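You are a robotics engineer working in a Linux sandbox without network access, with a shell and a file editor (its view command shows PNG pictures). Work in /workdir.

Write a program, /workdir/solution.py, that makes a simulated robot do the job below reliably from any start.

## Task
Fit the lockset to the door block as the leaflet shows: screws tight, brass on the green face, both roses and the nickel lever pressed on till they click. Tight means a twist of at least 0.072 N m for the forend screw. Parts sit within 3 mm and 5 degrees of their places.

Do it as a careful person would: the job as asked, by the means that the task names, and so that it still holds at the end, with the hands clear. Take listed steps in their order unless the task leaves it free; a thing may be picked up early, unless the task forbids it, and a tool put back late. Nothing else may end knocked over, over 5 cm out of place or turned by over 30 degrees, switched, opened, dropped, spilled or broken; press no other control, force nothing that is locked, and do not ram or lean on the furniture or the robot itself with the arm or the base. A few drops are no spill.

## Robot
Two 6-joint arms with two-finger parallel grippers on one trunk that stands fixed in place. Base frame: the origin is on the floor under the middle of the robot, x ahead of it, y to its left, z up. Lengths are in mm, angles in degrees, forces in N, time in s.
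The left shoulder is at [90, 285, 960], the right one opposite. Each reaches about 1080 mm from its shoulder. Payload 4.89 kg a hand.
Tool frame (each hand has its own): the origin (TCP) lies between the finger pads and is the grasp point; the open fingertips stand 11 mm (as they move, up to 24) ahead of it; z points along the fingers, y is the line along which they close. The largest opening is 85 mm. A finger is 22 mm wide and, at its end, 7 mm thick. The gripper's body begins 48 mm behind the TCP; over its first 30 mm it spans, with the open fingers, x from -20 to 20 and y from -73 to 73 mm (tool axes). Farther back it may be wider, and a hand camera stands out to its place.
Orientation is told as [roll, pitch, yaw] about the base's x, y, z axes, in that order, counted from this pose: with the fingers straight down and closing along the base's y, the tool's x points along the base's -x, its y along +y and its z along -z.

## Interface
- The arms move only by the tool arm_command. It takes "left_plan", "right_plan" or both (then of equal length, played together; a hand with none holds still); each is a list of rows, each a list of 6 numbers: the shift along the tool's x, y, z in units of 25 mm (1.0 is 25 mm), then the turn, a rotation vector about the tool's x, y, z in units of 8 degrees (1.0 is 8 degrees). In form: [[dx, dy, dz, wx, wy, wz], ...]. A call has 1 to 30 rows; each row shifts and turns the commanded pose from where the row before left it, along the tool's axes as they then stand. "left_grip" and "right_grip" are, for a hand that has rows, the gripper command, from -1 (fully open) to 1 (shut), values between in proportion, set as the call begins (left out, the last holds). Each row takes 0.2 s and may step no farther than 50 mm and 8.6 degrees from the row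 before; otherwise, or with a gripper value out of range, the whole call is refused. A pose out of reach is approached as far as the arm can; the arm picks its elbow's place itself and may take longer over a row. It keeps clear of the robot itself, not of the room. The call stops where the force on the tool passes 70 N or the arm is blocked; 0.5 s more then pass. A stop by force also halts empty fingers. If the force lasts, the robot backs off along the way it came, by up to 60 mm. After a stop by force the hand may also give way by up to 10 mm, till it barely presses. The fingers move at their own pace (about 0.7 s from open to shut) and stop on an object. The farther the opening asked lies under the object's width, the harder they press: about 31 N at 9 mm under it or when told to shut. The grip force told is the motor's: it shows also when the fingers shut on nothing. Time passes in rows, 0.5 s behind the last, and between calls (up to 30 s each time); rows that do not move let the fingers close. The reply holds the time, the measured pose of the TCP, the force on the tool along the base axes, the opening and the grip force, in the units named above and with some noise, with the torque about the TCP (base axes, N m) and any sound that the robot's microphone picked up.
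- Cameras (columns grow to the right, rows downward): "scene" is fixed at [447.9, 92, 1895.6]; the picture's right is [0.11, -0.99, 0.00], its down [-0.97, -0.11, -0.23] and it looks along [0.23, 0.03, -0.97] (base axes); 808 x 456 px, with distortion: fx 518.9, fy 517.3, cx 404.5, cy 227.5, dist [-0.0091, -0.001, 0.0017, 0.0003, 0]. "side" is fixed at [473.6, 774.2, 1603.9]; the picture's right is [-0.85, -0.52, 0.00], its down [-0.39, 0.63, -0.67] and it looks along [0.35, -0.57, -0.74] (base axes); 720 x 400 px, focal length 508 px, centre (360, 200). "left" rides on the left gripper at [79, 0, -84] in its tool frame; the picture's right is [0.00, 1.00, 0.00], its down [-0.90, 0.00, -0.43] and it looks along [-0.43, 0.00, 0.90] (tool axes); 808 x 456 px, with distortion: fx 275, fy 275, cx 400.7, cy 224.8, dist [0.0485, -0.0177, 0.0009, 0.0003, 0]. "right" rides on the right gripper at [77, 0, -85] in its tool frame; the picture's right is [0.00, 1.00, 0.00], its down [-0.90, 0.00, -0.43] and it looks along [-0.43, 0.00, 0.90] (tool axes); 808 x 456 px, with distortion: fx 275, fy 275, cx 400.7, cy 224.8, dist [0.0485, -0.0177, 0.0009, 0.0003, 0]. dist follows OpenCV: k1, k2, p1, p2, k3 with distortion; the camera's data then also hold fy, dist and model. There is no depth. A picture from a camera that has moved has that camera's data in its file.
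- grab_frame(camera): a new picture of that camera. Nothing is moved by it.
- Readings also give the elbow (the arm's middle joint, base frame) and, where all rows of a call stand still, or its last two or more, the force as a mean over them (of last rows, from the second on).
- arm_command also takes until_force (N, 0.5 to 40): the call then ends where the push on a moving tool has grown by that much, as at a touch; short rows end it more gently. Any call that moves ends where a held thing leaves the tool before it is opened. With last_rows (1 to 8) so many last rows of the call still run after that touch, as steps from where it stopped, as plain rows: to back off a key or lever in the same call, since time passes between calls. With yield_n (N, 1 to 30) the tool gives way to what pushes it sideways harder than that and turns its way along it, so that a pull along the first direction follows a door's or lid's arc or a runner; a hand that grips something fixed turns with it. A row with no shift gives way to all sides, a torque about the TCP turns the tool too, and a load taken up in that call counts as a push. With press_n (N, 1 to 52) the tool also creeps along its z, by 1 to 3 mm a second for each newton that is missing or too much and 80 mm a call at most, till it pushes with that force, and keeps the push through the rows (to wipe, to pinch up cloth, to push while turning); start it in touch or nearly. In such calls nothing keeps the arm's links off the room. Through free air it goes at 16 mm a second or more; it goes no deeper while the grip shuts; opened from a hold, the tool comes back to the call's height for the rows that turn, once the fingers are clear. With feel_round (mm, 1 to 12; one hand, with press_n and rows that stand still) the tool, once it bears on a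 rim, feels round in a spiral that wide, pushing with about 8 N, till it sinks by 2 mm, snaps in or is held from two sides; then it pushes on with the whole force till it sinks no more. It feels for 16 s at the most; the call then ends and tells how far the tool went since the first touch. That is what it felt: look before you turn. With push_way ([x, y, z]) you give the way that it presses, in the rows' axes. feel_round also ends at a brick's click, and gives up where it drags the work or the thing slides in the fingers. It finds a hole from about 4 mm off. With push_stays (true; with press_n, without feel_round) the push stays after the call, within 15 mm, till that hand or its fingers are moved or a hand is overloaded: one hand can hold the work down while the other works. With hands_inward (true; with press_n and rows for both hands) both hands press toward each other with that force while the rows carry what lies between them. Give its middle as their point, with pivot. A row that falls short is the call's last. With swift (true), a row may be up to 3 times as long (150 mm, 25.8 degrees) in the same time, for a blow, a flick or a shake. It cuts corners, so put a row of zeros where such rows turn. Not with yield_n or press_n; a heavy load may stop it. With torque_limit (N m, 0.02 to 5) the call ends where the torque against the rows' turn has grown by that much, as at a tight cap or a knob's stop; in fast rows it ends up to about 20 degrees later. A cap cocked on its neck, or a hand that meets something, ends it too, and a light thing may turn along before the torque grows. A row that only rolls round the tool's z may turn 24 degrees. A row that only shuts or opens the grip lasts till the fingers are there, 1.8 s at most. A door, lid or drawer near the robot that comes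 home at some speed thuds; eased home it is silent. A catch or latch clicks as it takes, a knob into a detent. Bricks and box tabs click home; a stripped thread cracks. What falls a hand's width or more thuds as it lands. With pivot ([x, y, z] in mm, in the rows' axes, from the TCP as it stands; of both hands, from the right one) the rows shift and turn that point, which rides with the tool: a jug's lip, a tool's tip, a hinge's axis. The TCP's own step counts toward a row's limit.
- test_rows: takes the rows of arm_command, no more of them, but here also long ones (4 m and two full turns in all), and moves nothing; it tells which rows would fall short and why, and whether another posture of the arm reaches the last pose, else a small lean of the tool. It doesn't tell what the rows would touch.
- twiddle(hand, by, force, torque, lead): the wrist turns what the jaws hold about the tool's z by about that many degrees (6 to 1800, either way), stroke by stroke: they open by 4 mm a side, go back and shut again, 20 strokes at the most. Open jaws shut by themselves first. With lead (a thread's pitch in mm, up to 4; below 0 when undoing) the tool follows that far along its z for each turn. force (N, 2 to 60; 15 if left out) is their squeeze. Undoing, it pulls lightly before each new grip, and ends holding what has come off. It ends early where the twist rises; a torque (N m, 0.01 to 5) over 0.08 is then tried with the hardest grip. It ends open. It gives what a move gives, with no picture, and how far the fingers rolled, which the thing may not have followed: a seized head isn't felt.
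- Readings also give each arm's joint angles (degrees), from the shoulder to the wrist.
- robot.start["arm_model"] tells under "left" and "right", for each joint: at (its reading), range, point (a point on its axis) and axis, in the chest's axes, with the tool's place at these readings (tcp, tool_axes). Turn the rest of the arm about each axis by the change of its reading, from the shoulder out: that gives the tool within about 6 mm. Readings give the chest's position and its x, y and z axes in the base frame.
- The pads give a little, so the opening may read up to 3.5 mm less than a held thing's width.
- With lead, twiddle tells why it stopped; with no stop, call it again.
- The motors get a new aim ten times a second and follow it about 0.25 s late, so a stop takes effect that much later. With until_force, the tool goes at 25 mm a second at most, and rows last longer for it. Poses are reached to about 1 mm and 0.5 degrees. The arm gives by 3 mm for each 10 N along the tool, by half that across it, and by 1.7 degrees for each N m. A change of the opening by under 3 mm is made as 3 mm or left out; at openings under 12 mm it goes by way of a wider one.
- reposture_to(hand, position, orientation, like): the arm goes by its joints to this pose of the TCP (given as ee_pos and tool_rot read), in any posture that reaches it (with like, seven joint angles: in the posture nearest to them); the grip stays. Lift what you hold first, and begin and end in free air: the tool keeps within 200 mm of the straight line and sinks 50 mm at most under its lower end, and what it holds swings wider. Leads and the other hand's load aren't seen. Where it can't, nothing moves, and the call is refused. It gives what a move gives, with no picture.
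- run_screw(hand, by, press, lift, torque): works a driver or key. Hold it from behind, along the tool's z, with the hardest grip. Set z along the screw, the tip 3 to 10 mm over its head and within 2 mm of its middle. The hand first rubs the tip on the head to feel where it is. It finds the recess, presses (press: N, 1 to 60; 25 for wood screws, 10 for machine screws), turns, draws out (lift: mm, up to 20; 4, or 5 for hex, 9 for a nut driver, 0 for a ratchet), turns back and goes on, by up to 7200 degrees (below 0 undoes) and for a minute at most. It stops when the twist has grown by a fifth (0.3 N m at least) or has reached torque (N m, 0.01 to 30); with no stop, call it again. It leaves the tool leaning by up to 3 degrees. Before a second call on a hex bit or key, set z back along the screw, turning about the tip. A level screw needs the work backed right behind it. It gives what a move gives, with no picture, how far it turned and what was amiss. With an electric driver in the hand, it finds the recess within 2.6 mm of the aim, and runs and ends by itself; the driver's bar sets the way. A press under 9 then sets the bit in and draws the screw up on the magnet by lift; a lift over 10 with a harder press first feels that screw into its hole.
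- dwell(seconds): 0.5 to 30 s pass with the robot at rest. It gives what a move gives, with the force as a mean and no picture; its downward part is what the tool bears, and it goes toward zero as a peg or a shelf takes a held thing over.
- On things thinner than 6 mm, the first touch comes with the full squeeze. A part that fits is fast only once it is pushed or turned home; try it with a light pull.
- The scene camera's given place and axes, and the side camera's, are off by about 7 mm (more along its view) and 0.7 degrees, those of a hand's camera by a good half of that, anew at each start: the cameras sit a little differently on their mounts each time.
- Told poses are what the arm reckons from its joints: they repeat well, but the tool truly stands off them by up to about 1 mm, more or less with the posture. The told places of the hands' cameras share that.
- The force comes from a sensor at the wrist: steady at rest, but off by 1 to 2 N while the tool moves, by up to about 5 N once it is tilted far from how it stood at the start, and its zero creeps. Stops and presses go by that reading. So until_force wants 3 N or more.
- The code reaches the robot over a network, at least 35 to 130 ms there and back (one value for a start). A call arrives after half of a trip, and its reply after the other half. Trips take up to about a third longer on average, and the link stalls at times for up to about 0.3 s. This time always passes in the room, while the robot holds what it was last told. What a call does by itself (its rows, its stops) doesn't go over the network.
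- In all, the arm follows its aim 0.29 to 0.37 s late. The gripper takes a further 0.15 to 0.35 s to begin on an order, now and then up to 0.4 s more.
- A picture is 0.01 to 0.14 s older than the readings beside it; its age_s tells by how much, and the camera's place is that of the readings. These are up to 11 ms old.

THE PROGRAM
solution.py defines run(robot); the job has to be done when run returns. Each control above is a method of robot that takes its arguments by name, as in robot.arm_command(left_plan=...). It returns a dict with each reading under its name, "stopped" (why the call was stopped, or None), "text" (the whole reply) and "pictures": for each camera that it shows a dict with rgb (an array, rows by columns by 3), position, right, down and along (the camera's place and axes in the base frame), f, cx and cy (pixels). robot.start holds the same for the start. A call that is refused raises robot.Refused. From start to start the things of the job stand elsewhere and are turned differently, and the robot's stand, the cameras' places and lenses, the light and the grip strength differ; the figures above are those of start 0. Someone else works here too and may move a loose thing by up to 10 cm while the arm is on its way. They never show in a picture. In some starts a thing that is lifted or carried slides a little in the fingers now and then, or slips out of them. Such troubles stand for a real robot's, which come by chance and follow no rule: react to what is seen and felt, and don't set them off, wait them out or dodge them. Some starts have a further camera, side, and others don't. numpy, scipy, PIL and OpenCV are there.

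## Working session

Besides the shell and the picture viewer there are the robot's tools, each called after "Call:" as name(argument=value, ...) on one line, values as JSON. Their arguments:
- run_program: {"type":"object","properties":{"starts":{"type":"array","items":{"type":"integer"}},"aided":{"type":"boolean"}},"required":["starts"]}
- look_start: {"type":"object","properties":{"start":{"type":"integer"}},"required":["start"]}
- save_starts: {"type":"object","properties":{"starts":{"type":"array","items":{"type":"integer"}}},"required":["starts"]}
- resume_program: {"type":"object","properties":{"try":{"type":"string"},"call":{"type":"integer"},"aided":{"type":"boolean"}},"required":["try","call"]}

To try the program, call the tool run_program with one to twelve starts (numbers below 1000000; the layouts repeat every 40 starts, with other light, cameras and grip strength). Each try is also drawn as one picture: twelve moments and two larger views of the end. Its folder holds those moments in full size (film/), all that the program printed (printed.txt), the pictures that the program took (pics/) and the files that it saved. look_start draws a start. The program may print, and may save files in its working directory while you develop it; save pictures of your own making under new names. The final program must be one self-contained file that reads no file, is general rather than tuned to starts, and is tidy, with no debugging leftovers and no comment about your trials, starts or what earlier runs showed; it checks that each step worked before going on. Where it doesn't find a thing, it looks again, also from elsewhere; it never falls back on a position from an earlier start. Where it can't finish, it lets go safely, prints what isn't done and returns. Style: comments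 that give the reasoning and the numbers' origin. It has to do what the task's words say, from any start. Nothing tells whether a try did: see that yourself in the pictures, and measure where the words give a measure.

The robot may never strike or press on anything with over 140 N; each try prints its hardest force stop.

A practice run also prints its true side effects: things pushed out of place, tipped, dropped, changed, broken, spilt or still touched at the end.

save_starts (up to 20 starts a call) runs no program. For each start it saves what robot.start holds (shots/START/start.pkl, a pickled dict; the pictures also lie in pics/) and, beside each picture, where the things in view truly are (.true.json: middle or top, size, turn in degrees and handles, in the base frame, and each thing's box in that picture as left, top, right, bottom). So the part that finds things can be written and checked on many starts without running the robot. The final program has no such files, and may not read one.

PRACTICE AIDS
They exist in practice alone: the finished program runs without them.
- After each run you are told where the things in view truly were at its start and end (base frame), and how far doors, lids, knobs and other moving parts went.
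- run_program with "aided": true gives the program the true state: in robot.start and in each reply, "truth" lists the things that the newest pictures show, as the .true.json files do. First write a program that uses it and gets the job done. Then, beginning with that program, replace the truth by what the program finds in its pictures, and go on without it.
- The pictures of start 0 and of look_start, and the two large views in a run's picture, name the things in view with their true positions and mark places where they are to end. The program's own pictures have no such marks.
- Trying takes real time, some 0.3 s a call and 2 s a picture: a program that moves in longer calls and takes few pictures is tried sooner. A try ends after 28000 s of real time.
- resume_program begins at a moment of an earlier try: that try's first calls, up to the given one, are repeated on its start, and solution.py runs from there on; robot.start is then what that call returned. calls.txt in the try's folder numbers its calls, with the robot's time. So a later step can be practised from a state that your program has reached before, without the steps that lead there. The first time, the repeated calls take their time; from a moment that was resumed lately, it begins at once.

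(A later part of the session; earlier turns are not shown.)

```bash
cd /workdir; wc -l src/*.py; cat be.sh; grep -n "def \|^class " src/p7_job.py | head -100
```

```text
   126 src/dev.py
     0 src/e_0.py
    29 src/e_1.py
    17 src/e_10.py
    21 src/e_11.py
    12 src/e_1b.py
     7 src/e_2.py
    15 src/e_3.py
     7 src/e_4.py
    20 src/e_5.py
     7 src/e_6.py
    15 src/e_7.py
    17 src/e_8.py
     9 src/e_9.py
    46 src/e_d.py
    22 src/e_g.py
    18 src/e_h.py
    26 src/e_t.py
    58 src/e_x.py
    17 src/e_y.py
   171 src/p0_math.py
   134 src/p1_arm.py
   285 src/p2_parts.py
   507 src/p3_vision.py
   198 src/p4_motion.py
   368 src/p5_plan.py
   355 src/p6_eyes.py
   573 src/p7_job.py
  3080 total
cd /workdir/src; cat p?_*.py $1 > ../solution.py
21:def stroke_about(head, lean):
31:def lowest(tool):
37:def trying(grasp):
46:class Fitter(Eyes):
49:    def close_on(self, hand, part, grasp):
68:    def let_go(self, hand, grasp):
72:    def take(self, part, hand, grasp, pose):
96:    def pick_up(self, part, hand, grasp, pose):
102:    def put(self, part, pose):
109:    def lay_down(self, part, regrasp=True):
130:    def hand_over(self, part, taker, grasp, pose):
142:    def stayed(self, part):
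154:    def fetch(self, part):
177:    def any_pick(self, part):
187:    def make_room(self, part):
199:    def drag(self, part, hand, touch, way):
211:    def present(self, part):
221:    def aim(self, part):
246:    def push(self, part, home, force):
254:    def insert(self, part):
290:    def press_on(self, part, hand, force, **options):
301:    def draw_back(self, hand, part):
307:    def back(self, part):
314:    def stop_backing(self):
319:    def press_home(self, part):
329:    def over_screw(self, screw):
350:    def feel(self, hand, seat, opening, depth):
356:    def feel_head(self, hand, stroke):
363:    def feel_door(self, hand, stroke):
377:    def hover(self, hand, pose, low, high):
390:    def centre(self, hand, stroke, at):
395:    def ratchet(self, hand, stroke, margin, count, torque, out=0.0):
423:    def tighten(self, screw):
443:    def fasten(self, part):
460:    def locate(self, thing):
469:    def slide(self, thing, goals, cost):
479:    def clear_way(self, part):
493:    def put_back(self, block):
506:    def pair_screws(self):
517:    def fit_part(self, part):
535:    def persist(self, step, *arguments, tries=6):
546:    def clear_hands(self):
553:    def work(self):
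571:def run(robot):
```

```bash
cd /workdir; cat src/p7_job.py
```

```text
# ---------------------------------------------------------------------------
# The job.
# ---------------------------------------------------------------------------

# Where a part catches on a rim, the aim is tried again this far off, in case of a steady error.
NUDGES = [(0, 0), (0, 0), (0.7, 0), (-0.7, 0), (0, 0.7), (0, -0.7)]
SNAP_FORCE = 36.0    # the roses snap at about 20 N and the nickel lever at 27 N
HELD_FORCE = 24.0    # what a part can be pushed with before it slides between the pads
SCREW_TORQUE = 0.09  # the 0.072 N m asked for, plus twice the noise of the wrist's sensor
SCREW_LIMIT = 0.18   # a twist that the thread bears without harm
SCREW_LEAD = 0.8     # the head sinks by 5 mm in a good six turns
STROKE = 64.0        # degrees, in eight rows
SCREW_CLEAR = 22.0   # from a seated head, the fingertips are then clear of the bolts
HEAD_HEIGHT = 3.5    # a seated head over the door; the pads slip off its dome unless they reach 2.6 mm down
ROUND_HEAD = 14.0    # the opening in which the fingers go round a head
OFF_DOOR = 32.0      # opened so far, the fingertips have swung up by 0.9 mm


def stroke_about(head, lean):
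    """The tool's poses in one clockwise stroke, with the shut fingertips on the screw's head whose axes these are.

    A longer stroke would bring a finger to the deadbolt.  The more the hand leans about its closing
    line, the nearer the head is to the pads' lower corner, where they reach farthest down its side.
    """
    leaning = turn(Y, -lean) @ shift(-min(2 * lean, 9), 0, -fingertip(0))
    return np.array([head @ turn(Z, angle) @ leaning for angle in np.linspace(-STROKE / 2, STROKE / 2, 9)])


def lowest(tool):
    """The height of the lowest corner of the fingertips as they go round a head."""
    return carry(tool, np.c_[CORNERS * (11, ROUND_HEAD / 2 + 7), np.full(4, fingertip(ROUND_HEAD))])[:, 2].min()


@contextlib.contextmanager
def trying(grasp):
    """A grasp that leads to trouble becomes less likely to be chosen again."""
    try:
        yield
    except Trouble:
        grasp.cost += 3
        raise


class Fitter(Eyes):
    """The steps of the job.  Each raises Trouble if it did not work, and can then be tried again."""

    def close_on(self, hand, part, grasp):
        """From just behind a grasp, go in and shut the fingers; come back if that goes amiss."""
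        start, tool = self.tool(hand), self.where(part) @ grasp.pose
        self.straight(hand, tool @ shift(0, 0, 10 - BACK))
        if part.shape is SCREW:
            # The pads must reach within a millimetre of the table, so they feel for it.
            self.settle(hand, tool @ shift(0, 0, -8), until_force=6)
            if self.straight(hand, shift(0, 0, -3) @ tool, 2, until_force=4):
                self.straight(hand, shift(0, 0, 0.5) @ self.tool(hand))
        else:
            self.straight(hand, tool, 5, until_force=7, still=2)
        if apart(self.tool(hand), tool)[0] < 3.5:
            least = 1.5 if part.shape is SCREW and not grasp.fits else grasp.width - 3.5
            if least < self.grip(hand, 0) < grasp.width + 3:
                return
            self.grip(hand, grasp.opening)
        self.straight(hand, start)
        raise Trouble(f"the {hand} hand got no proper hold of the {part.name}")

    def let_go(self, hand, grasp):
        self.grip(hand, grasp.opening)
        self.straight(hand, self.tool(hand) @ shift(0, 0, -BACK))

    def take(self, part, hand, grasp, pose):
        """Take hold of a lying thing.  Returns False if the last look shows it moved, so that a new plan is needed."""
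        self.park(OTHER[hand])
        self.move(hand, pose @ grasp.pose @ shift(0, 0, -BACK), grasp.opening)
        part.pose, pictures = pose, [self.snap(hand)]
        self.review(pictures, but=part)
        seen = self.refit(part, pictures)
        if seen.share < FAINTLY:
            part.misses.append(pose)
            part.lose(pose)
            return False
        part.pose = facing(part.shape, seen.pose, pictures, self.things(but=part))
        distance, angle = apart(pose @ grasp.pose, part.pose @ grasp.pose)
        if distance > 5 or angle > 8:
            return False
        try:
            self.close_on(hand, part, grasp)
        except Trouble:
            part.misses.append(pose)
            part.lose(pose)
            raise
        part.pose, part.hand, part.grasp, part.misses = None, hand, grasp.but(grasp.pose), []
        return True

    def pick_up(self, part, hand, grasp, pose):
        with trying(grasp):
            taken = self.take(part, hand, grasp, pose)
        if taken:
            self.straight(hand, shift(0, 0, grasp.lift) @ self.tool(hand), 12)

    def put(self, part, pose):
        """Lower a held thing to the table at this pose, and let go of it."""
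        hand, grasp = part.hand, part.grasp
        self.straight(hand, shift(0, 0, -3) @ pose @ grasp.pose, 4, until_force=4)
        part.pose, part.hand = shift(*(self.where(part) - pose)[:2, 3], 0) @ pose, None
        self.let_go(hand, grasp)

    def lay_down(self, part, regrasp=True):
        """Lay a held part on a free spot; for a regrasp, on one from which it can be taken well."""
        poses = self.places(part)
        if regrasp:
            # Such a spot may lie far off, where the other hand can reach it, so the search widens until there are some.
            worths = {}
            for k in [*range(len(poses))[:12], *self.rng.permutation(len(poses))[:60]]:
                if len(worths) < 12 or np.isfinite([*worths.values()]).sum() < 3:
                    worths[k] = self.chain(part, poses[k])[0]
            poses = [poses[k] for k in sorted(worths, key=lambda k: -worths[k])]
        with contextlib.suppress(NoWay):
            self.park(OTHER[part.hand])
        above = 22 + part.shape.radius * bool(part.grasp.failures)   # it may then hang lower than is thought
        for pose in poses[:12]:
            try:
                self.move(part.hand, shift(0, 0, above) @ pose @ part.grasp.pose)
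            except NoWay:
                continue
            return self.put(part, pose)
        raise Trouble(f"there is no place to lay the {part.name} down")

    def hand_over(self, part, taker, grasp, pose):
        """Pass a part to the other hand at this pose, unless it has slid so far that a new plan is needed."""
        giver = part.hand
        self.move(giver, pose @ part.grasp.pose)
        self.gauge(part, [self.snap(giver)])
        if np.less(apart(pose, self.where(part)), (12, 15)).all() and self.agree(part.grasp, grasp):
            self.move(taker, self.where(part) @ grasp.pose @ shift(0, 0, -BACK), grasp.opening)
            self.gauge(part, [self.snap(giver), self.snap(taker)])
            self.close_on(taker, part, grasp)
            given, part.hand, part.grasp = part.grasp, taker, grasp.but(grasp.pose)
            self.let_go(giver, given)

    def stayed(self, part):
        """Whether a part that was lost at its hole has stayed in it."""
        if part.lost_at is None or np.linalg.norm(
                carry(inv(self.door @ part.home), part.lost_at)[:2] - part.shape.middle[:2]) > 15:
            return False
        if part.shape is not SCREW:
            return self.inspect(part) is not None
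        out = self.feel_head(*self.over_screw(part))
        if out > 7:   # one that lies across the hole comes to 5 mm
            part.pose, part.fitted = self.door @ part.home @ shift(0, 0, out), True
        return part.fitted

    def fetch(self, part):
        """Get a part into a hand, so held that it can be put home."""
        for count in range(12):
            if self.where(part) is None and not self.stayed(part):
                self.find(part)
            if part.fitted:
                return
            worth, chain = self.chain(part)
            if not part.hand:
                step = chain[0] if chain else self.any_pick(part)
                if step:
                    self.pick_up(part, *step)
                else:
                    self.make_room(part)
            elif not chain or part.grasp.failures > 2 or (not count and len(chain) > 1 and worth < -12):
                self.lay_down(part)   # a fresh start beats a hold that keeps failing, and awkward handovers
            elif len(chain) > 1:
                with trying(chain[1][1]):
                    self.hand_over(part, *chain[1])
            else:
                return
        raise Trouble(f"the {part.name} could not be taken in a way that lets it be fitted")

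    def any_pick(self, part):
        """The best way to take a part at all, to lay it down where there is more room; if need be, with less berth."""
        for less in (0, 3):
            solids = [s.grown(-less) for s in self.solids(but=part)]
            picks = self.picks(part, part.grasps + part.nips, part.pose, solids)
            if picks:
                hand, grasp = max(picks, key=lambda pick: min(picks[pick][0], 14) - pick[1].cost)
                return hand, grasp, picks[hand, grasp][1]
        return None

    def make_room(self, part):
        """Slide aside the block that keeps the hands from a part, or else draw the part itself out."""
        for block in self.furniture[2:0:-1]:
            if block.pose is not None:
                with contextlib.suppress(NoWay):
                    return self.slide(block, *self.room_for(part, block))
        try:
            self.drag(part, *self.drag_for(part))
        except NoWay:
            part.lose(part.pose)
            raise

    def drag(self, part, hand, touch, way):
        """Press lightly on a part with the shut fingertips, and draw it over the table."""
        self.park(OTHER[hand])
        self.move(hand, touch @ shift(0, 0, -BACK), 0)
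        if not self.straight(hand, shift(0, 0, 12) @ touch, 5, until_force=6) and self.straight(
                hand, shift(0, 0, -9) @ touch, 2, until_force=4):
            self.straight(hand, shift(way) @ self.tool(hand), 4, press_n=6, push_way=(-touch[2, :3]).tolist())
            part.pose = shift(way) @ part.pose
        self.straight(hand, shift(0, 0, 14) @ self.tool(hand))
        self.straight(hand, self.tool(hand) @ shift(0, 0, -BACK / 2))
        self.locate(part)

    def present(self, part):
        """Bring a held part before its hole.  Returns the twin of its home that the arm gets to best."""
        ease = self.fit_ease(part.hand, part, part.grasp, self.solids(but=part))
        if ease.max() <= 0:
            raise NoWay(f"the {part.name} is not so held that it can be put home")
        homes = self.homes(part)
        home = homes[np.argmax(ease - [apart(home, self.where(part))[1] / 20 for home in homes])]
        self.move(part.hand, home @ shift(0, 0, part.stroke + AHEAD) @ part.grasp.pose)
        return home

    def aim(self, part):
        """Measure a held part against the door, seen from both hands.  Returns its home as its own arm reckons it."""
        hand, balls = part.hand, part.shape.balls
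        lead = balls[balls[:, 2] - balls[:, 3] < (balls[:, 2] - balls[:, 3]).min() + 3, :3]
        points = np.r_[lead[::1 + len(lead) // 12], balls[::1 + len(balls) // 6, :3]]
        home = self.present(part)
        for _ in range(3):
            # One camera cannot tell how far away a thing is, so the other hand's looks from the side.
            thought = self.where(part)
            sight = unit(carry(thought, points).mean(0) - (self.tool(hand) @ self.lenses[hand])[:3, 3])
            try:
                pictures = [self.look([OTHER[hand]], carry(thought, points), 150, -0.3 * Z,
                                      across=[1.2 * sight, 0.9 * home[:3, 2]], but=part)]
            except NoWay:
                pictures = []
            pictures.append(self.snap(hand))
            correction = [self.register(picture, part) for picture in pictures][-1]
            self.gauge(part, pictures, correction)
            distance, angle = apart(thought, self.where(part))
            self.park(OTHER[hand])
            home = self.present(part)
            if distance < 4 and angle < 4:
                break
        return inv(correction) @ home

    def push(self, part, home, force):
        """Push a held part along its way home, with this force at most.  Returns how far from home it stays."""
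        # The arm gives by 0.3 mm a newton.  A screw only has to stand in its hole: it sinks on by itself.
        end = part.short if part.shape is SCREW else -1 - 0.3 * force
        way = carry(inv(home), self.where(part)[:3, 3])[2] - end
        self.straight(part.hand, shift(-way * home[:3, 2]) @ self.tool(part.hand), 4, until_force=force)
        return carry(inv(home), self.where(part)[:3, 3])[2]

    def insert(self, part):
        """Put a held part into its hole, and let go of it there."""
        hand, snaps, screw = part.hand, self.snaps, part.shape is SCREW
        enough = part.short + (5 if screw else 2)
        for nudge in NUDGES:
            self.stop_backing()
            home = self.aim(part) @ shift(*nudge, 0)
            self.back(part)
            if self.backing:
                # It snaps on at whatever angle it has to the spindle, which the backing hand has turned a little.
                home = home @ turn(Z, -self.twist(self.parts[6], self.backing))
            tip = inv(part.grasp.pose) @ shift(0, 0, -24) if screw else None
            self.settle(hand, home @ shift(0, 0, part.stroke) @ part.grasp.pose, tip, until_force=6)
            out = self.push(part, home, 4 if screw else 8)
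            # A screw would only tip over between the pads.  The others often come free as the hand gives way
            # after a stop.  Only if they don't are they felt in, since that wrenches at a part that is home.
            for _ in range(0 if screw else 4):
                if out > enough:
                    before, out = out, self.push(part, home, 10)
                    if out > max(before - 1.5, enough):
                        self.press(hand, -home[:3, 2], 12, 4, feel_round=3)
                        out = self.push(part, home, 8)
                    if out > before - 1.5:
                        break
            if out < enough:
                break
            self.straight(hand, shift(home[:3, 2] * (part.stroke + AHEAD - out)) @ self.tool(hand), 10)
        else:
            raise Trouble(f"the {part.name} does not go in")
        if not screw:
            self.push(part, home, HELD_FORCE if part.short else 14)
            part.fast |= self.snaps > snaps
        part.pose = self.door @ part.home @ shift(0, 0, 0 if part.fast else part.short)
        part.hand, part.fitted = None, True
        self.let_go(hand, part.grasp)

    def press_on(self, part, hand, force, **options):
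        """Press a fitted part toward the door with the fingertips."""
        ease, touch, opening = self.presses(part, hand)
        if ease <= 0:
            raise NoWay(f"the {hand} hand cannot get at the {part.name} to press it")
        home = self.door @ part.home
        out = home[:3, 2]
        self.move(hand, shift(part.pose[:3, 3] - home[:3, 3] + 18 * out) @ touch, opening)
        self.straight(hand, shift(-4 * out) @ touch, 3, until_force=7)
        self.press(hand, -out, force, **options)

    def draw_back(self, hand, part):
        # A press leaves the commanded pose up to 18 mm deeper than the tool, so the first move falls short.
        away = shift(22 * part.pose[:3, 2]) @ self.tool(hand)
        for _ in range(2):
            self.straight(hand, away)

    def back(self, part):
        """The brass lever sits loose, and must be held against the nickel lever's push."""
        if part.shape is NICKEL_LEVER and not self.backing:
            hand = OTHER[part.fitters[0]]
            self.press_on(self.parts[6], hand, SNAP_FORCE + 4, push_stays=True)
            self.backing = hand

    def stop_backing(self):
        hand, self.backing = self.backing, None
        if hand:
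            self.draw_back(hand, self.parts[6])

    def press_home(self, part):
        """Press a fitted part home, and listen for its snap."""
        self.back(part)
        hand = max(part.fitters, key=lambda hand: self.presses(part, hand)[0])
        self.park(OTHER[hand])
        snaps = self.snaps
        self.press_on(part, hand, SNAP_FORCE if part.short else 15)
        part.fast |= self.snaps > snaps
        self.draw_back(hand, part)

    def over_screw(self, screw):
        """Bring a hand over a screw's hole.  Returns the hand, and its stroke about the seated head.

        The fingers close across the door, which keeps them off the bolts.  At the end of its reach
        the hand leans toward its shoulder instead.
        """
        top, along = (self.door @ screw.home)[:3, 3], self.door[:3, 0]
        for lean in np.arange(0, 12, 0.5):
            ways = []
            for hand in HANDS:
                inward = (ARM_BASE * (1, -1 if hand == "left" else 1, 1) - top) * (X + Y)
                stroke = stroke_about(frame(top, -Z, inward if lean else along * (along @ inward)), lean)
                ways.append((leeway(joints_for(hand, shift(0, 0, SCREW_CLEAR) @ stroke)).min(), hand, stroke))
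            ease, hand, stroke = max(ways, key=lambda way: way[0])
            if ease > 0:
                self.park(OTHER[hand])
                self.move(hand, shift(0, 0, SCREW_CLEAR) @ stroke[-1], 30)
                error = carry(self.register(self.snap(hand), screw), top) - top
                return hand, shift(*-error[:2], TABLE + DOOR_HEIGHT - self.door[2, 3]) @ stroke
        raise NoWay(f"the {screw.name} is out of reach")

    def feel(self, hand, seat, opening, depth):
        """Lower the fingertips over a screw's hole until they touch something, by so much below seat at most."""
        self.grip(hand, opening)
        self.settle(hand, shift(0, 0, 12) @ seat, until_force=5)
        self.straight(hand, shift(0, 0, -depth) @ seat, 2, until_force=4)

    def feel_head(self, hand, stroke):
        """Returns how high a screw's head stands over its seat: -4 on the bare forend."""
        self.feel(hand, stroke[-1], 0, 4)
        out = (self.tool(hand) - stroke[-1])[2, 3]
        self.straight(hand, shift(0, 0, SCREW_CLEAR) @ stroke[-1])
        return out

    def feel_door(self, hand, stroke):
        """Returns the height of the door's edge beside a screw, and leaves the open fingers round its head.

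        Touch tells heights better than pictures do, so the stroke is put right by it.
        """
        self.feel(hand, stroke[-1], ROUND_HEAD, HEAD_HEIGHT + 3)
        door = lowest(self.tool(hand)) - 0.06   # the hand gives way by about so much after a touch
        found = abs(door - TABLE - DOOR_HEIGHT) < 2.3
        self.straight(hand, shift(0, 0, 4 if found else SCREW_CLEAR) @ self.tool(hand))
        if not found:
            raise Trouble("the fingers do not get down round the screw's head")
        stroke[:, 2, 3] += door + HEAD_HEIGHT - lowest(stroke[-1])
        return door

    def hover(self, hand, pose, low, high):
        """Bring the tool over a pose, with its fingertips between two heights.

        A move of under a millimetre is left out or overdone, so it gets there in hops.
        """
        pose = shift(0, 0, (low + high) / 2 - lowest(pose)) @ pose
        for _ in range(10):
            tool = self.tool(hand)
            if low < lowest(tool) < high and np.linalg.norm((tool - pose)[:2, 3]) < 0.7 and apart(tool, pose)[1] < 1:
                break
            goal = line(tool, pose, 5)[2]
            self.play(hand, [shift(0, 0, 3) @ goal, goal], still=2)

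    def centre(self, hand, stroke, at):
        """Move a stroke toward where the pinched head has drawn the tool from its pose with this index."""
        closing = stroke[at, :3, 1] * (X + Y)
        stroke[:, :3, 3] += 0.7 * closing * (closing @ (self.tool(hand) - stroke[at])[:3, 3])

    def ratchet(self, hand, stroke, margin, count, torque, out=0.0):
        """Turn a screw between the fingers, in so many strokes at most.  Returns whether the twist rose so high.

        The fingertips must not rub on the door.  They keep a margin over it, and more while the head
        still stands out.  A mere roll keeps the tool's height, and wide open fingers keep clear between
        the strokes.  A leaning hand has no room for that beside the latch, and is lifted to turn back.
        """
        door, stopped = self.feel_door(hand, stroke), None
        opening, lift = (OFF_DOOR, np.eye(4)) if np.allclose(stroke[0, :3, 2], -Z) else (ROUND_HEAD, shift(0, 0, 3))
        for done in range(count):
            self.grip(hand, opening)
            if self.play(hand, [*lift @ stroke[::-1], stroke[0]], start=stroke[-1], until_force=15):
                break
            spare = max(out - 1.5 - SCREW_LEAD * done * STROKE / 360, 0)
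            self.hover(hand, stroke[0], door + margin - 0.2, door + margin + 0.2 + spare)
            if not 7 < self.grip(hand, 0) < 11:
                break
            self.centre(hand, stroke, 0)
            stopped = self.play(hand, stroke[1:], start=stroke[0], torque_limit=torque)
            if stopped:
                break
            if self.opening(hand) > 7:
                self.centre(hand, stroke, -1)
        stiff = "torque" in str(stopped) and self.opening(hand) > 7
        self.grip(hand, ROUND_HEAD)
        self.straight(hand, shift(0, 0, SCREW_CLEAR) @ self.tool(hand))
        return stiff

    def tighten(self, screw):
        """Run a screw in between the fingers until its head is down, and go on until its twist is felt to be enough."""
        hand, stroke = self.over_screw(screw)
        out = self.feel_head(hand, stroke)
        for margin in (0.5, 0.45, 0.35, 0.25, 0.2):
            if out > 1.3:
                self.ratchet(hand, stroke, margin, math.ceil(out / SCREW_LEAD * 360 / STROKE), SCREW_TORQUE, out)
                out = self.feel_head(hand, stroke)
            if -2 < out <= 1.3 and not screw.fast:
                # The pads slip at little more than the twist asked for, but each stroke gains a little even so.
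                # After many such strokes, half the margin will do for a weak grip.
                self.ratchet(hand, stroke, margin, 16, SCREW_LIMIT)
                screw.fast = self.ratchet(hand, stroke, margin, 3, SCREW_TORQUE - 0.009 * (margin < 0.4))
                out = self.feel_head(hand, stroke)
        screw.pose = self.door @ screw.home @ shift(0, 0, 0 if screw.fast else out)
        if out <= -2:
            screw.lose(screw.pose)
        if not screw.fast:
            raise Trouble(f"the {screw.name} " + ("does not get tight" if screw.fitted else "is not in its hole"))

    def fasten(self, part):
        """Get a part that sits in the door home and fast, and see that it is."""
        out, most = 0, 2.3 if part in self.parts[6:] else 1.5   # the levers have 1.5 mm of play between them
        for tries in range(4):
            if out > most or not part.fast:
                self.press_home(part)
            self.stop_backing()
            out = self.inspect(part)
            if out is None:
                part.lose(part.pose)
                raise Trouble(f"the {part.name} has not stayed in the door")
            # What is home and does not snap under three full presses has snapped before.
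            part.fast |= tries > 1 and out < most - 0.5
            if part.fast and out < most:
                return
        raise Trouble(f"the {part.name} does not go home")

    def locate(self, thing):
        if thing.pose is not None:
            seen = self.refit(thing, [self.look_at(thing, thing.pose)])
            thing.pose = seen.pose
            if seen.share < LIKELY:
                thing.lose(seen.pose)
        if thing.pose is None:
            self.find(thing)

    def slide(self, thing, goals, cost):
        """Slide a thing over the table to one of these poses, barely lifted."""
        hand, grasp, twin, goal = self.shove(thing, goals, cost / 5)
        if self.take(thing, hand, grasp, thing.pose @ twin):
            thing.was = self.where(thing) if thing.was is None else thing.was
            self.straight(hand, shift(0, 0, 1.5) @ self.tool(hand))
            self.straight(hand, shift(0, 0, 1.5) @ goal @ twin @ grasp.pose, 6, until_force=15)
            self.put(thing, shift(0, 0, -1.5) @ self.where(thing))
        self.locate(thing)

    def clear_way(self, part):
        """The brass lever's handle hangs down as it goes in, and the empty block may stand in its way."""
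        block, sweep = self.furniture[2], self.sweep(part)
        if part.shape is not BRASS_LEVER or part.hand:
            return
        self.locate(block)
        for _ in range(5):
            if gaps(block.shape, block.pose[None], sweep)[0] > 3:
                return
            goals, cost = self.near(block.pose, 160, 3000)
            free = gaps(block.shape, goals, sweep) > 7
            self.slide(block, goals[free], cost[free])
        raise Trouble(f"the {block.name} stays in the {part.name}'s way")

    def put_back(self, block):
        """Slide a block back, unless it and all that is in it are well within the 5 cm and 30 degrees allowed."""
        for _ in range(4 * (block.was is not None)):
            self.locate(block)
            was = min(block.was @ block.shape.twins, key=lambda twin: apart(block.pose, twin)[1])
            moves = [apart(a.pose, b.pose) for a, b in zip(block.shape.at(block.pose), block.shape.at(was))]
            if (np.max(moves, 0) < (40, 20)).all():
                return
            try:
                self.slide(block, *self.near(was, 36, 600))
            except NoWay:   # with no straight way back, it goes by stages
                self.slide(block, *self.near(was, 80, 600))

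    def pair_screws(self):
        """The screws are alike: give each the hole that it is taken to more easily."""
        screws = self.parts[1:3]
        if all(screw.pose is not None and not screw.fitted for screw in screws):
            worths = []
            for _ in range(2):
                worths.append(sum(max(self.chain(screw)[0], -20) for screw in screws))
                screws[0].pose, screws[1].pose = screws[1].pose, screws[0].pose
            if worths[1] > worths[0]:
                screws[0].pose, screws[1].pose = screws[1].pose, screws[0].pose

    def fit_part(self, part):
        if part is self.parts[1]:
            self.pair_screws()
        try:
            if not part.fitted:
                self.clear_way(part)
                self.fetch(part)
            if not part.fitted:
                self.insert(part)
        except Trouble:
            if part.hand:
                part.grasp.failures += 1
            raise
        if part.shape is not SCREW:
            self.fasten(part)
        elif not part.fast:
            self.tighten(part)

    def persist(self, step, *arguments, tries=6):
        """Try a step until it works.  Returns whether it did."""
        for _ in range(tries):
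            try:
                self.stop_backing()
                step(*arguments)
                return True
            except (Trouble, ValueError, IndexError) as trouble:   # the latter where a picture gives nothing to work on
                print(f"Trouble: {trouble}.")
        return False

    def clear_hands(self):
        for hand in HANDS:
            if self.held(hand):
                self.lay_down(self.held(hand), regrasp=False)
        for hand in HANDS:
            self.park(hand)

    def work(self):
        """Do the job.  Returns the names of the parts that are not done."""
        to_do = list(self.parts)
        if self.persist(self.survey, tries=2):
            # The green face is the left one, so the left hand backs the brass lever.
            self.parts[7].fitters = ("right",)
            while to_do and self.persist(self.fit_part, to_do[0], tries=12):
                to_do.pop(0)
            self.persist(self.clear_hands, tries=3)
            for block in self.furniture:
                self.persist(self.put_back, block, tries=3)
            # Nothing but friction holds the cylinder, and the hands have been at work close by it.
            if not to_do and not self.persist(self.fit_part, self.parts[4]):
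                to_do.append(self.parts[4])
        self.persist(self.clear_hands, tries=3)
        return [part.name for part in to_do]


def run(robot):
    left = Fitter(robot).work()
    print("Not done: " + ", ".join(left) + "." if left else "The lockset is fitted.")
```

```bash
cd /workdir; cat src/p5_plan.py
```

```text
# ---------------------------------------------------------------------------
# Choosing hands and grasps.  A pose's "ease" is the smaller of the degrees left
# to a joint's end and a like figure for the gap to the nearest obstacle.
# ---------------------------------------------------------------------------

EASY = 22.0       # more ease than this is no better
NO_WAY = -99.0
BACK = 40.0       # how far behind a grasp the straight approach begins
AHEAD = 10.0      # how far before its stroke a part is brought to the door
OVER_TABLE = box((-130, 180), (-560, 560), (-DOOR_HEIGHT, 170))   # in the door's axes
PARKED = {hand: frame((430, side * 520, 1090), -Z, -X) for hand, side in zip(HANDS, (1, -1))}
# Many ways to turn a camera or a tool so that its z points level or downward.
DOWNWARD_TURNS = np.array([pose for pose in poses_at(np.zeros((4000, 3)), Rotation.random(4000, random_state=2))
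                           if pose[2, 2] < 0.1])


def yawed(degrees):
    return Rotation.from_rotvec(np.outer(degrees, Z), degrees=True)


def gaps(shape, poses, solids):
    """How far a shape keeps from these solids at each of these poses."""
    balls = shape.balls[::1 + len(shape.balls) // 60]
    return (Solids(solids).distance(carry(poses, balls[:, :3])) - balls[:, 3]).min(-1)


class Cell(Arms):
    """The arms among the things on the table."""

    def __init__(self, robot):
        super().__init__(robot)
        self.parts, self.furniture = make_parts(), make_furniture()
        self.door = None
        self.backing = None       # the hand that is pressing on something, and must stay
        self.unknown = 275.0      # how high the things stand that have not been found yet
        self.trails = {hand: self.joints(hand)[None] for hand in HANDS}   # the postures that each arm has come through
        self.rng = np.random.default_rng(1)

    def call(self, control, **arguments):
        """Any call may show that a hand has lost what it held: its fingers have then closed further."""
        reply = super().call(control, **arguments)
        told = "left the tool" in str(reply["stopped"])
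        for hand in HANDS:
            part = self.held(hand)
            if part and self.opening(hand) < max(told * (part.grasp.width - 4), 1.5):
                part.lose(self.where(part))
                raise Trouble(f"the {part.name} has slipped out of the {hand} hand")
        return reply

    def held(self, hand):
        return next((part for part in self.parts + self.furniture if part.hand == hand), None)

    def busy(self, hand):
        return hand == self.backing or self.held(hand) is not None

    def where(self, part):
        return self.tool(part.hand) @ inv(part.grasp.pose) if part.hand else part.pose

    def things(self, but=None):
        """The solids of the door and of all that is known to be on the table or in a hand."""
        solids = [] if but is DOOR else DOOR.at(self.door @ shift(0, 0, -1))  # the forend lies sunk in it
        for part in self.parts + self.furniture:
            if part is not but and self.where(part) is not None and not (but is DOOR and part.fitted):
                solids += part.shape.at(self.where(part))
        return solids

    def solids(self, but=None, nor=None):
        """Everything that stands still.  What is not fast to the door counts 1.5 mm larger all round."""
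        solids = list(FIXED)
        if self.unknown:
            solids.append(box((450, 1600), (-1200, 1200), (TABLE, TABLE + self.unknown)))
        if self.door is not None:
            solids += DOOR.at(self.door) + [s.at(self.door) for s in WALL]
        for part in self.parts + self.furniture:
            if part is not nor and part.pose is not None:
                solids += [s.grown(0 if part.fitted else 1.5) for s in part.shape.at(part.pose) if part is not but]
                solids += DRIVERS.at(part.pose) * (part.shape is TOOL_BLOCK)
        return solids

    def riding(self, hand, opening=None):
        """The balls of a hand and of what it holds, in the tool's axes."""
        balls, part = hand_balls(self.opening(hand) if opening is None else opening), self.held(hand)
        if part:
            own = part.shape.balls
            balls = np.r_[balls, np.c_[carry(inv(part.grasp.pose), own[:, :3]), own[:, 3]]]
        return balls

    def bulk(self, hand):
        """The balls of a whole arm as it stands, in the base frame."""
        centres, radii = arm_balls(hand, self.joints(hand), self.riding(hand))
        return np.c_[centres[0], radii]

    def move(self, hand, tool, opening=None, yielding=False):
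        """Take a hand to a pose by a free way; the other one yields if it can and must."""
        goal, other = joints_for(hand, tool), OTHER[hand]
        if leeway(goal) < -2:
            raise NoWay(f"a pose is out of the {hand} arm's reach")
        if opening is not None and opening < self.opening(hand) - 10:
            self.grip(hand, opening)   # before it sets out, so that it can go where wider fingers would not
        balls = self.riding(hand)
        if opening is not None:
            balls = np.r_[balls, hand_balls(opening)[:FINGER_BALLS + 12]]
        while True:
            space = Space(hand, balls, self.solids(), self.bulk(other))
            # A part is carried low, and over where it could be picked up again, wherever there is such a way.
            limits = [OVER_TABLE.at(self.door), None] if self.held(hand) else [None]
            paths = (space.route(self.joints(hand), goal, self.trails[hand], self.rng, over)
                     for over in limits if space.clearance(goal)[0] > -7)
            path = next((path for path in paths if path is not None), None)
            if path is not None:
                break
            if yielding or self.busy(other) or self.parked(other):
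                raise NoWay(f"there is no free way for the {hand} hand")
            self.move(other, PARKED[other], yielding=True)
        self.trails[hand] = np.r_[self.trails[hand][-12:], path[1:]]
        stopped = self.follow(hand, path, opening)
        if stopped:
            kind = NoWay if stopped == "out of reach" else Trouble
            raise kind(f"the {hand} hand was stopped on its way: {stopped}")

    def parked(self, hand):
        return apart(self.tool(hand), PARKED[hand])[0] < 30

    def park(self, hand):
        """Take a hand out of the way, if it is free to go."""
        if not self.parked(hand) and not self.busy(hand):
            self.move(hand, PARKED[hand])

    def ease(self, hand, ways, opening, solids, other=None):
        """The ease of each of many ways; a way is a row of tool poses that are passed in turn."""
        joints = joints_for(hand, ways)
        ease = np.minimum(leeway(joints).min(1), EASY)
        ease[np.nan_to_num(np.abs(np.diff(joints, axis=1))).max((1, 2), initial=0) > 40] = NO_WAY
        space = Space(hand, hand_balls(opening), solids, other) if ease.max() > 0 else None
        for k in range(ways.shape[1]):
            left = np.flatnonzero(ease > 0)
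            if len(left):
                gap = space.clearance(joints[left, k], grasping=True)
                ease[left] = np.minimum(ease[left], 6 + 2 * gap)
        return np.where(ease > 0, ease, NO_WAY)

    def pick_ease(self, hand, grasp, poses, solids):
        """The ease of taking a part in this grasp from each of these poses."""
        tools = poses @ grasp.pose
        ways = np.stack([tools @ shift(0, 0, -BACK), tools @ shift(0, 0, -BACK / 2), tools,
                         shift(0, 0, grasp.lift) @ tools], 1)
        return self.ease(hand, ways, grasp.opening, solids)

    def homes(self, part):
        """The poses at which a part is equally at home; a screw may go in turned any way, as a rose may."""
        return self.door @ part.home @ (ROSE if part.shape is SCREW else part.shape).twins

    def fit_ease(self, hand, part, grasp, solids):
        """The ease of putting a held part home, for each of its twin poses there."""
        homes = self.homes(part)
        tools = [homes @ shift(0, 0, out) @ grasp.pose for out in np.linspace(part.stroke + AHEAD, part.short + 3, 3)]
        ways = np.stack(tools + [tools[-1] @ shift(0, 0, -BACK)], 1)
        return self.ease(hand, ways, grasp.opening, solids)

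    def meeting(self, part, hands, grasps, solids):
        """The best pose at which a part may pass from a giver to a taker, with its ease.

        It is sought low over the table, well inside its edge and well within reach, in case the part should fall.
        """
        places = np.random.default_rng(1).uniform((-150, -450, -120), (150, 450, 170), (4000, 3))
        poses = self.door @ poses_at(places, Rotation.random(len(places), random_state=1)) @ shift(-part.shape.middle)
        far = cdist(carry(self.door, places)[:, :2], ARM_BASE[:2] * [[1, 1], [1, -1]]).min(1)
        risk = 0.03 * (places[:, 2] + 120) + 0.06 * (np.maximum(-70 - places[:, 0], 0) + np.maximum(far - 860, 0))
        risk += 10 * (places[:, 1] * part.home[1, 2] < 0)   # from the other face, it would have to go over the door
        ways = [np.stack([poses @ g.pose, poses @ g.pose @ shift(0, 0, -BACK)], 1) for g in grasps]
        ease = np.minimum(np.min([leeway(joints_for(hand, way)).min(1) for hand, way in zip(hands, ways)], 0), EASY)
        best = [k for k in np.argsort(risk - ease)[:100] if ease[k] > 0]
        if not best:
            return NO_WAY, None
        ease = np.min([self.ease(hand, way[best], g.opening, solids) for hand, way, g in zip(hands, ways, grasps)], 0)
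        ease[gaps(part.shape, poses[best], solids) < 30] = NO_WAY
        for k, its_ease in sorted(zip(best, ease), key=lambda pair: risk[pair[0]] - pair[1])[:8]:
            bulks = [arm_balls(hand, joints_for(hand, way[k]), hand_balls(g.opening))
                     for hand, way, g in zip(hands, ways, grasps)]
            links = len(LINK_RADII)
            between = min((cdist(a[0][0, :links], b[0][back]) - a[1][:links, None] - b[1]).min()
                          for a, b in (bulks, bulks[::-1]) for back in (0, 1))
            if its_ease > 0 and between > 8:
                return its_ease - risk[k] / 2, poses[k]
        return NO_WAY, None

    @staticmethod
    @functools.cache
    def agree(a, b):
        """Whether two hands can hold a part in these grasps at once, and come and go."""
        for me, it in ((a, b), (b, a)):
            still, moving = hand_balls(it.width), hand_balls(me.opening)
            for back in (0, BACK / 2, BACK):
                between = cdist(carry(me.pose @ shift(0, 0, -back), moving[:, :3]), carry(it.pose, still[:, :3]))
                if (between - moving[:, 3:] - still[:, 3]).min() < 3:
                    return False
        return True

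    def picks(self, part, grasps, pose, solids):
        """For each hand and grasp that can take a part lying at pose: the ease, and the best twin of that pose."""
        on_its_head = part.shape is SCREW and pose[2, 2] < -0.9   # it is then alike from all round, as a rose is
        picks, poses = {}, pose @ (ROSE if on_its_head else part.shape).twins
        for hand, grasp in itertools.product(HANDS, grasps):
            ease = self.pick_ease(hand, grasp, poses, solids)
            if ease.max() > 0:
                picks[hand, grasp] = ease.max(), poses[ease.argmax()]
        return picks

    def chain(self, part, pose=None):
        """The best row of (hand, grasp, pose) steps that ends in a grasp fit to put the part home.

        The first step takes it from where it lies, or would lie at pose, or else tells how
        it is held; each further one is a handover.  Returns the chain's worth, and the chain.
        """
        solids, grasps = self.solids(but=part), list(part.grasps)
        if part.hand and pose is None:
            first = {(part.hand, part.grasp): (EASY, self.where(part))}
            grasps.append(part.grasp)
        else:
            first = self.picks(part, grasps, part.pose if pose is None else pose, solids)
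        last = {(hand, grasp): self.fit_ease(hand, part, grasp, solids).max()
                for hand in part.fitters for grasp in grasps if grasp.fits and grasp.failures < 2}
        last = {step: ease for step, ease in last.items() if ease > 0}

        # Each handover is a chance to drop the part, and costs about half of all the ease there is.
        chains = [((a,), min(first[a][0], last[a])) for a in first if a in last]
        if max([ease for _, ease in chains], default=0) < EASY / 2 and part.shape is not SCREW:
            for a, c in itertools.product(first, last):
                ease = min(first[a][0], last[c])
                if c[1] is part.grasp:
                    continue
                if a[0] != c[0]:
                    chains += [((a, c), ease)] * self.agree(a[1], c[1])
                else:
                    chains += [((a, (OTHER[a[0]], b), c), ease) for b in part.grasps
                               if self.agree(a[1], b) and self.agree(b, c[1])]

        def worth(steps, ease):
            return ease - 10 * (len(steps) - 1) - sum(grasp.cost for _, grasp in steps)

        best, met = (-math.inf, None), {}
        for steps, ease in sorted(chains, key=lambda chain: -worth(*chain)):
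            if worth(steps, ease) <= best[0] + 2 or (len(met) > 25 and best[1]) or len(met) > 150:
                break
            poses = [first[steps[0]][1]]
            for a, b in zip(steps, steps[1:]):
                if ease > 0 and (a, b) not in met:
                    met[a, b] = self.meeting(part, (a[0], b[0]), (a[1], b[1]), solids)
                if ease > 0:
                    ease = min(ease, met[a, b][0])
                    poses.append(met[a, b][1])
            if ease > 0 and worth(steps, ease) > best[0]:
                best = worth(steps, ease), [(*step, pose) for step, pose in zip(steps, poses)]
        return best

    def places(self, part):
        """Free poses on the table at which a held part can be laid down, the easiest and nearest first."""
        count, solids = 1500, self.solids(but=part)
        spots = self.rng.uniform((-130, -420, -DOOR_HEIGHT), (150, 420, -DOOR_HEIGHT), (count, 3))
        poses = (self.door @ poses_at(spots, yawed(self.rng.uniform(0, 360, count)))
                 @ self.rng.choice(part.rests, count) @ self.rng.choice(part.shape.twins, count))
        room = gaps(part.shape, poses, self.things(but=part))
        poses, room = poses[room > 30], room[room > 30]
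        # It may hang askew, so that the fingers meet the table first; it is then let go a little above it.
        for above in (6, 12, 20):
            ease = self.pick_ease(part.hand, part.grasp, shift(0, 0, above) @ poses, solids)
            if ease.max() > 0:
                break
        far = np.linalg.norm((poses - self.where(part))[:, :2, 3], axis=1)
        return [poses[k] for k in np.argsort(far / 40 - ease - np.minimum(room, 100) / 10) if ease[k] > 0]

    def presses(self, part, hand):
        """The easiest way for a hand to press a fitted part toward the door with its fingertips.

        Returns the ease, the tool's pose as it touches, and the fingers' opening.
        """
        if part.shape is ROSE:
            height, opening, rolls = ROSE_HEIGHT, 22, np.arange(0, 360, 15)   # on both sides of the hole
        elif part.shape is LOCK:
            height, opening, rolls = 0, 0, (0, 180)                           # between the bolts
        else:
            height, opening = 27 if part.shape is CYLINDER else 55.4, 0       # on the knob, or across the handle
            rolls = 0, 20, 40, 140, 160, 180, 200, 220, 320, 340
        grasps = [pinch((0, 0, height), turn(Z, roll)[:3, 1], -Z, tilt, 0, opening)
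                  for roll in rolls for tilt in (-70, -58, -45, -30, -15, 0, 15, 30, 45, 58, 70)]
        touches = self.door @ part.home @ np.array([grasp.pose for grasp in grasps])
        ways = np.stack([shift(part.pose[:3, 2] * out) @ touches for out in (2, 20, 38)], 1)
        other = self.bulk(OTHER[hand]) if self.busy(OTHER[hand]) else None
        ease = self.ease(hand, ways, opening, self.solids(but=part), other)
        best = (ease - [2 * grasp.cost for grasp in grasps]).argmax()
        return ease[best], touches[best], opening

    def shove(self, part, goals, cost):
        """The best way to slide a thing over the table to one of these poses: hand, tool pose and goal."""
        solids, things = self.solids(but=part), self.things(but=part)
        # It need not keep farther from the others than it is now.
        least = min(gaps(part.shape, part.pose[None], things)[0] - 1.5, 6)
        free = [k for k in np.argsort(cost)[:600]
                if gaps(part.shape, line(part.pose, goals[k], 5), things).min() > least]
        free = free[:15] + free[15::1 + len(free) // 50]
        best, tracks = (-math.inf, None), np.array([line(part.pose, goals[k], 8) for k in free])
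        for hand, grasp, twin in itertools.product(HANDS, part.grasps, part.shape.twins) if free else ():
            ease = self.pick_ease(hand, grasp, (part.pose @ twin)[None], solids)[0]
            if ease > 0:
                ease = np.minimum(ease, np.minimum(self.pick_ease(hand, grasp, goals[free] @ twin, solids),
                                                   self.ease(hand, tracks @ twin @ grasp.pose, grasp.width, solids)))
                worth = np.where(ease > 0, np.minimum(ease, 14) - grasp.cost - cost[free], -np.inf)
                if worth.max() > best[0]:
                    best = worth.max(), (hand, grasp, twin, goals[free[worth.argmax()]])
        if best[1] is None:
            raise NoWay(f"the {part.name} cannot be slid")
        return best[1]

    def room_for(self, part, block):
        """Poses to which a block could be slid so that a hand gets at a part, and how far off each is."""
        picks = self.picks(part, part.grasps + part.nips, part.pose, self.solids(but=part, nor=block))
        own = Solids(block.shape.solids + DRIVERS.solids * (block.shape is TOOL_BLOCK))
        goals, cost = self.near(block.pose, 120, 800)
        free = np.zeros(len(goals), bool)
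        for hand, grasp in sorted(picks, key=lambda pick: pick[1].cost - min(picks[pick][0], 14))[:30]:
            tools = picks[hand, grasp][1] @ grasp.pose @ np.array([np.eye(4), shift(0, 0, -BACK)])
            centres, radii = arm_balls(hand, joints_for(hand, tools), hand_balls(grasp.opening))
            free |= (own.distance(carry(inv(goals), np.concatenate(centres))) > np.tile(radii, 2) + 6).all(1)
        return goals[free], cost[free]

    def drag_for(self, part):
        """The best way to draw a part under a fingertip to where it can be taken: hand, tool pose and shift."""
        solids, things = self.solids(but=part), self.things(but=part)
        balls = max(part.shape.at(part.pose), key=lambda solid: solid.size.prod()).balls()
        tops = (balls[:, :3] + np.outer(balls[:, 3], Z))[balls[:, 2] > balls[:, 2].max() - 4]
        touches = DOWNWARD_TURNS[DOWNWARD_TURNS[:, 2, 2] < -0.3]
        corners = carry(touches, np.c_[CORNERS * (11, 7), np.full(4, fingertip(0))])
        touches[:, :3, 3] = ((self.rng.choice(tops, len(touches)) + tops.mean(0)) / 2
                             - corners[np.arange(len(touches)), corners[:, :, 2].argmin(1)])
        downs = np.stack([touches @ shift(0, 0, -BACK), shift(0, 0, 12) @ touches, touches], 1)
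        downs = {hand: downs[self.ease(hand, downs, 0, solids) > 0] for hand in HANDS}
        least = min(gaps(part.shape, part.pose[None], things)[0] - 3, 6)
        grasps = part.grasps + part.nips[::1 + len(part.nips) // 60]
        for length in (50, 80, 110, 150):
            best = 0, None
            for way, hand in itertools.product(yawed(np.arange(0, 360, 15)).apply(length * X), HANDS):
                track, down = line(np.eye(4), shift(way), 6), downs[hand]
                if len(down) and gaps(part.shape, track @ part.pose, things).min() > least:
                    ease = self.ease(hand, np.concatenate([down, track @ down[:, -1:], shift(way) @ down[:, ::-1]], 1),
                                     0, solids)
                    worth = ease.max()
                    for pose in track[-2:] @ part.pose:   # it may lag behind the finger
                        picks = self.picks(part, grasps, pose, solids) if worth > best[0] else {}
                        worth = min(worth, max((pick[0] for pick in picks.values()), default=0))
                    if worth > best[0]:
                        best = worth, (hand, down[ease.argmax(), -1], way)
            if best[1]:
                return best[1]
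        raise NoWay(f"no hand can get at the {part.name}")

    def sweep(self, part):
        """The solids that a part passes through on its way home."""
        return [s for out in np.arange(0, part.stroke + AHEAD + 8, 8)
                for s in part.shape.at(self.door @ part.home @ shift(0, 0, out))]

    def near(self, pose, most, count):
        """Many poses on the table round this one, and how far off each is: a degree counts as a millimetre."""
        steps = yawed(self.rng.uniform(0, 360, count)).apply(np.outer(self.rng.uniform(0, most, count), X))
        yaws = self.rng.uniform(-20, 20, count) * self.rng.uniform(0, 1, count)
        poses = shift(pose[:3, 3]) @ poses_at(steps, yawed(yaws)) @ shift(-pose[:3, 3]) @ pose
        return poses, np.linalg.norm(steps, axis=1) + np.abs(yaws)
```

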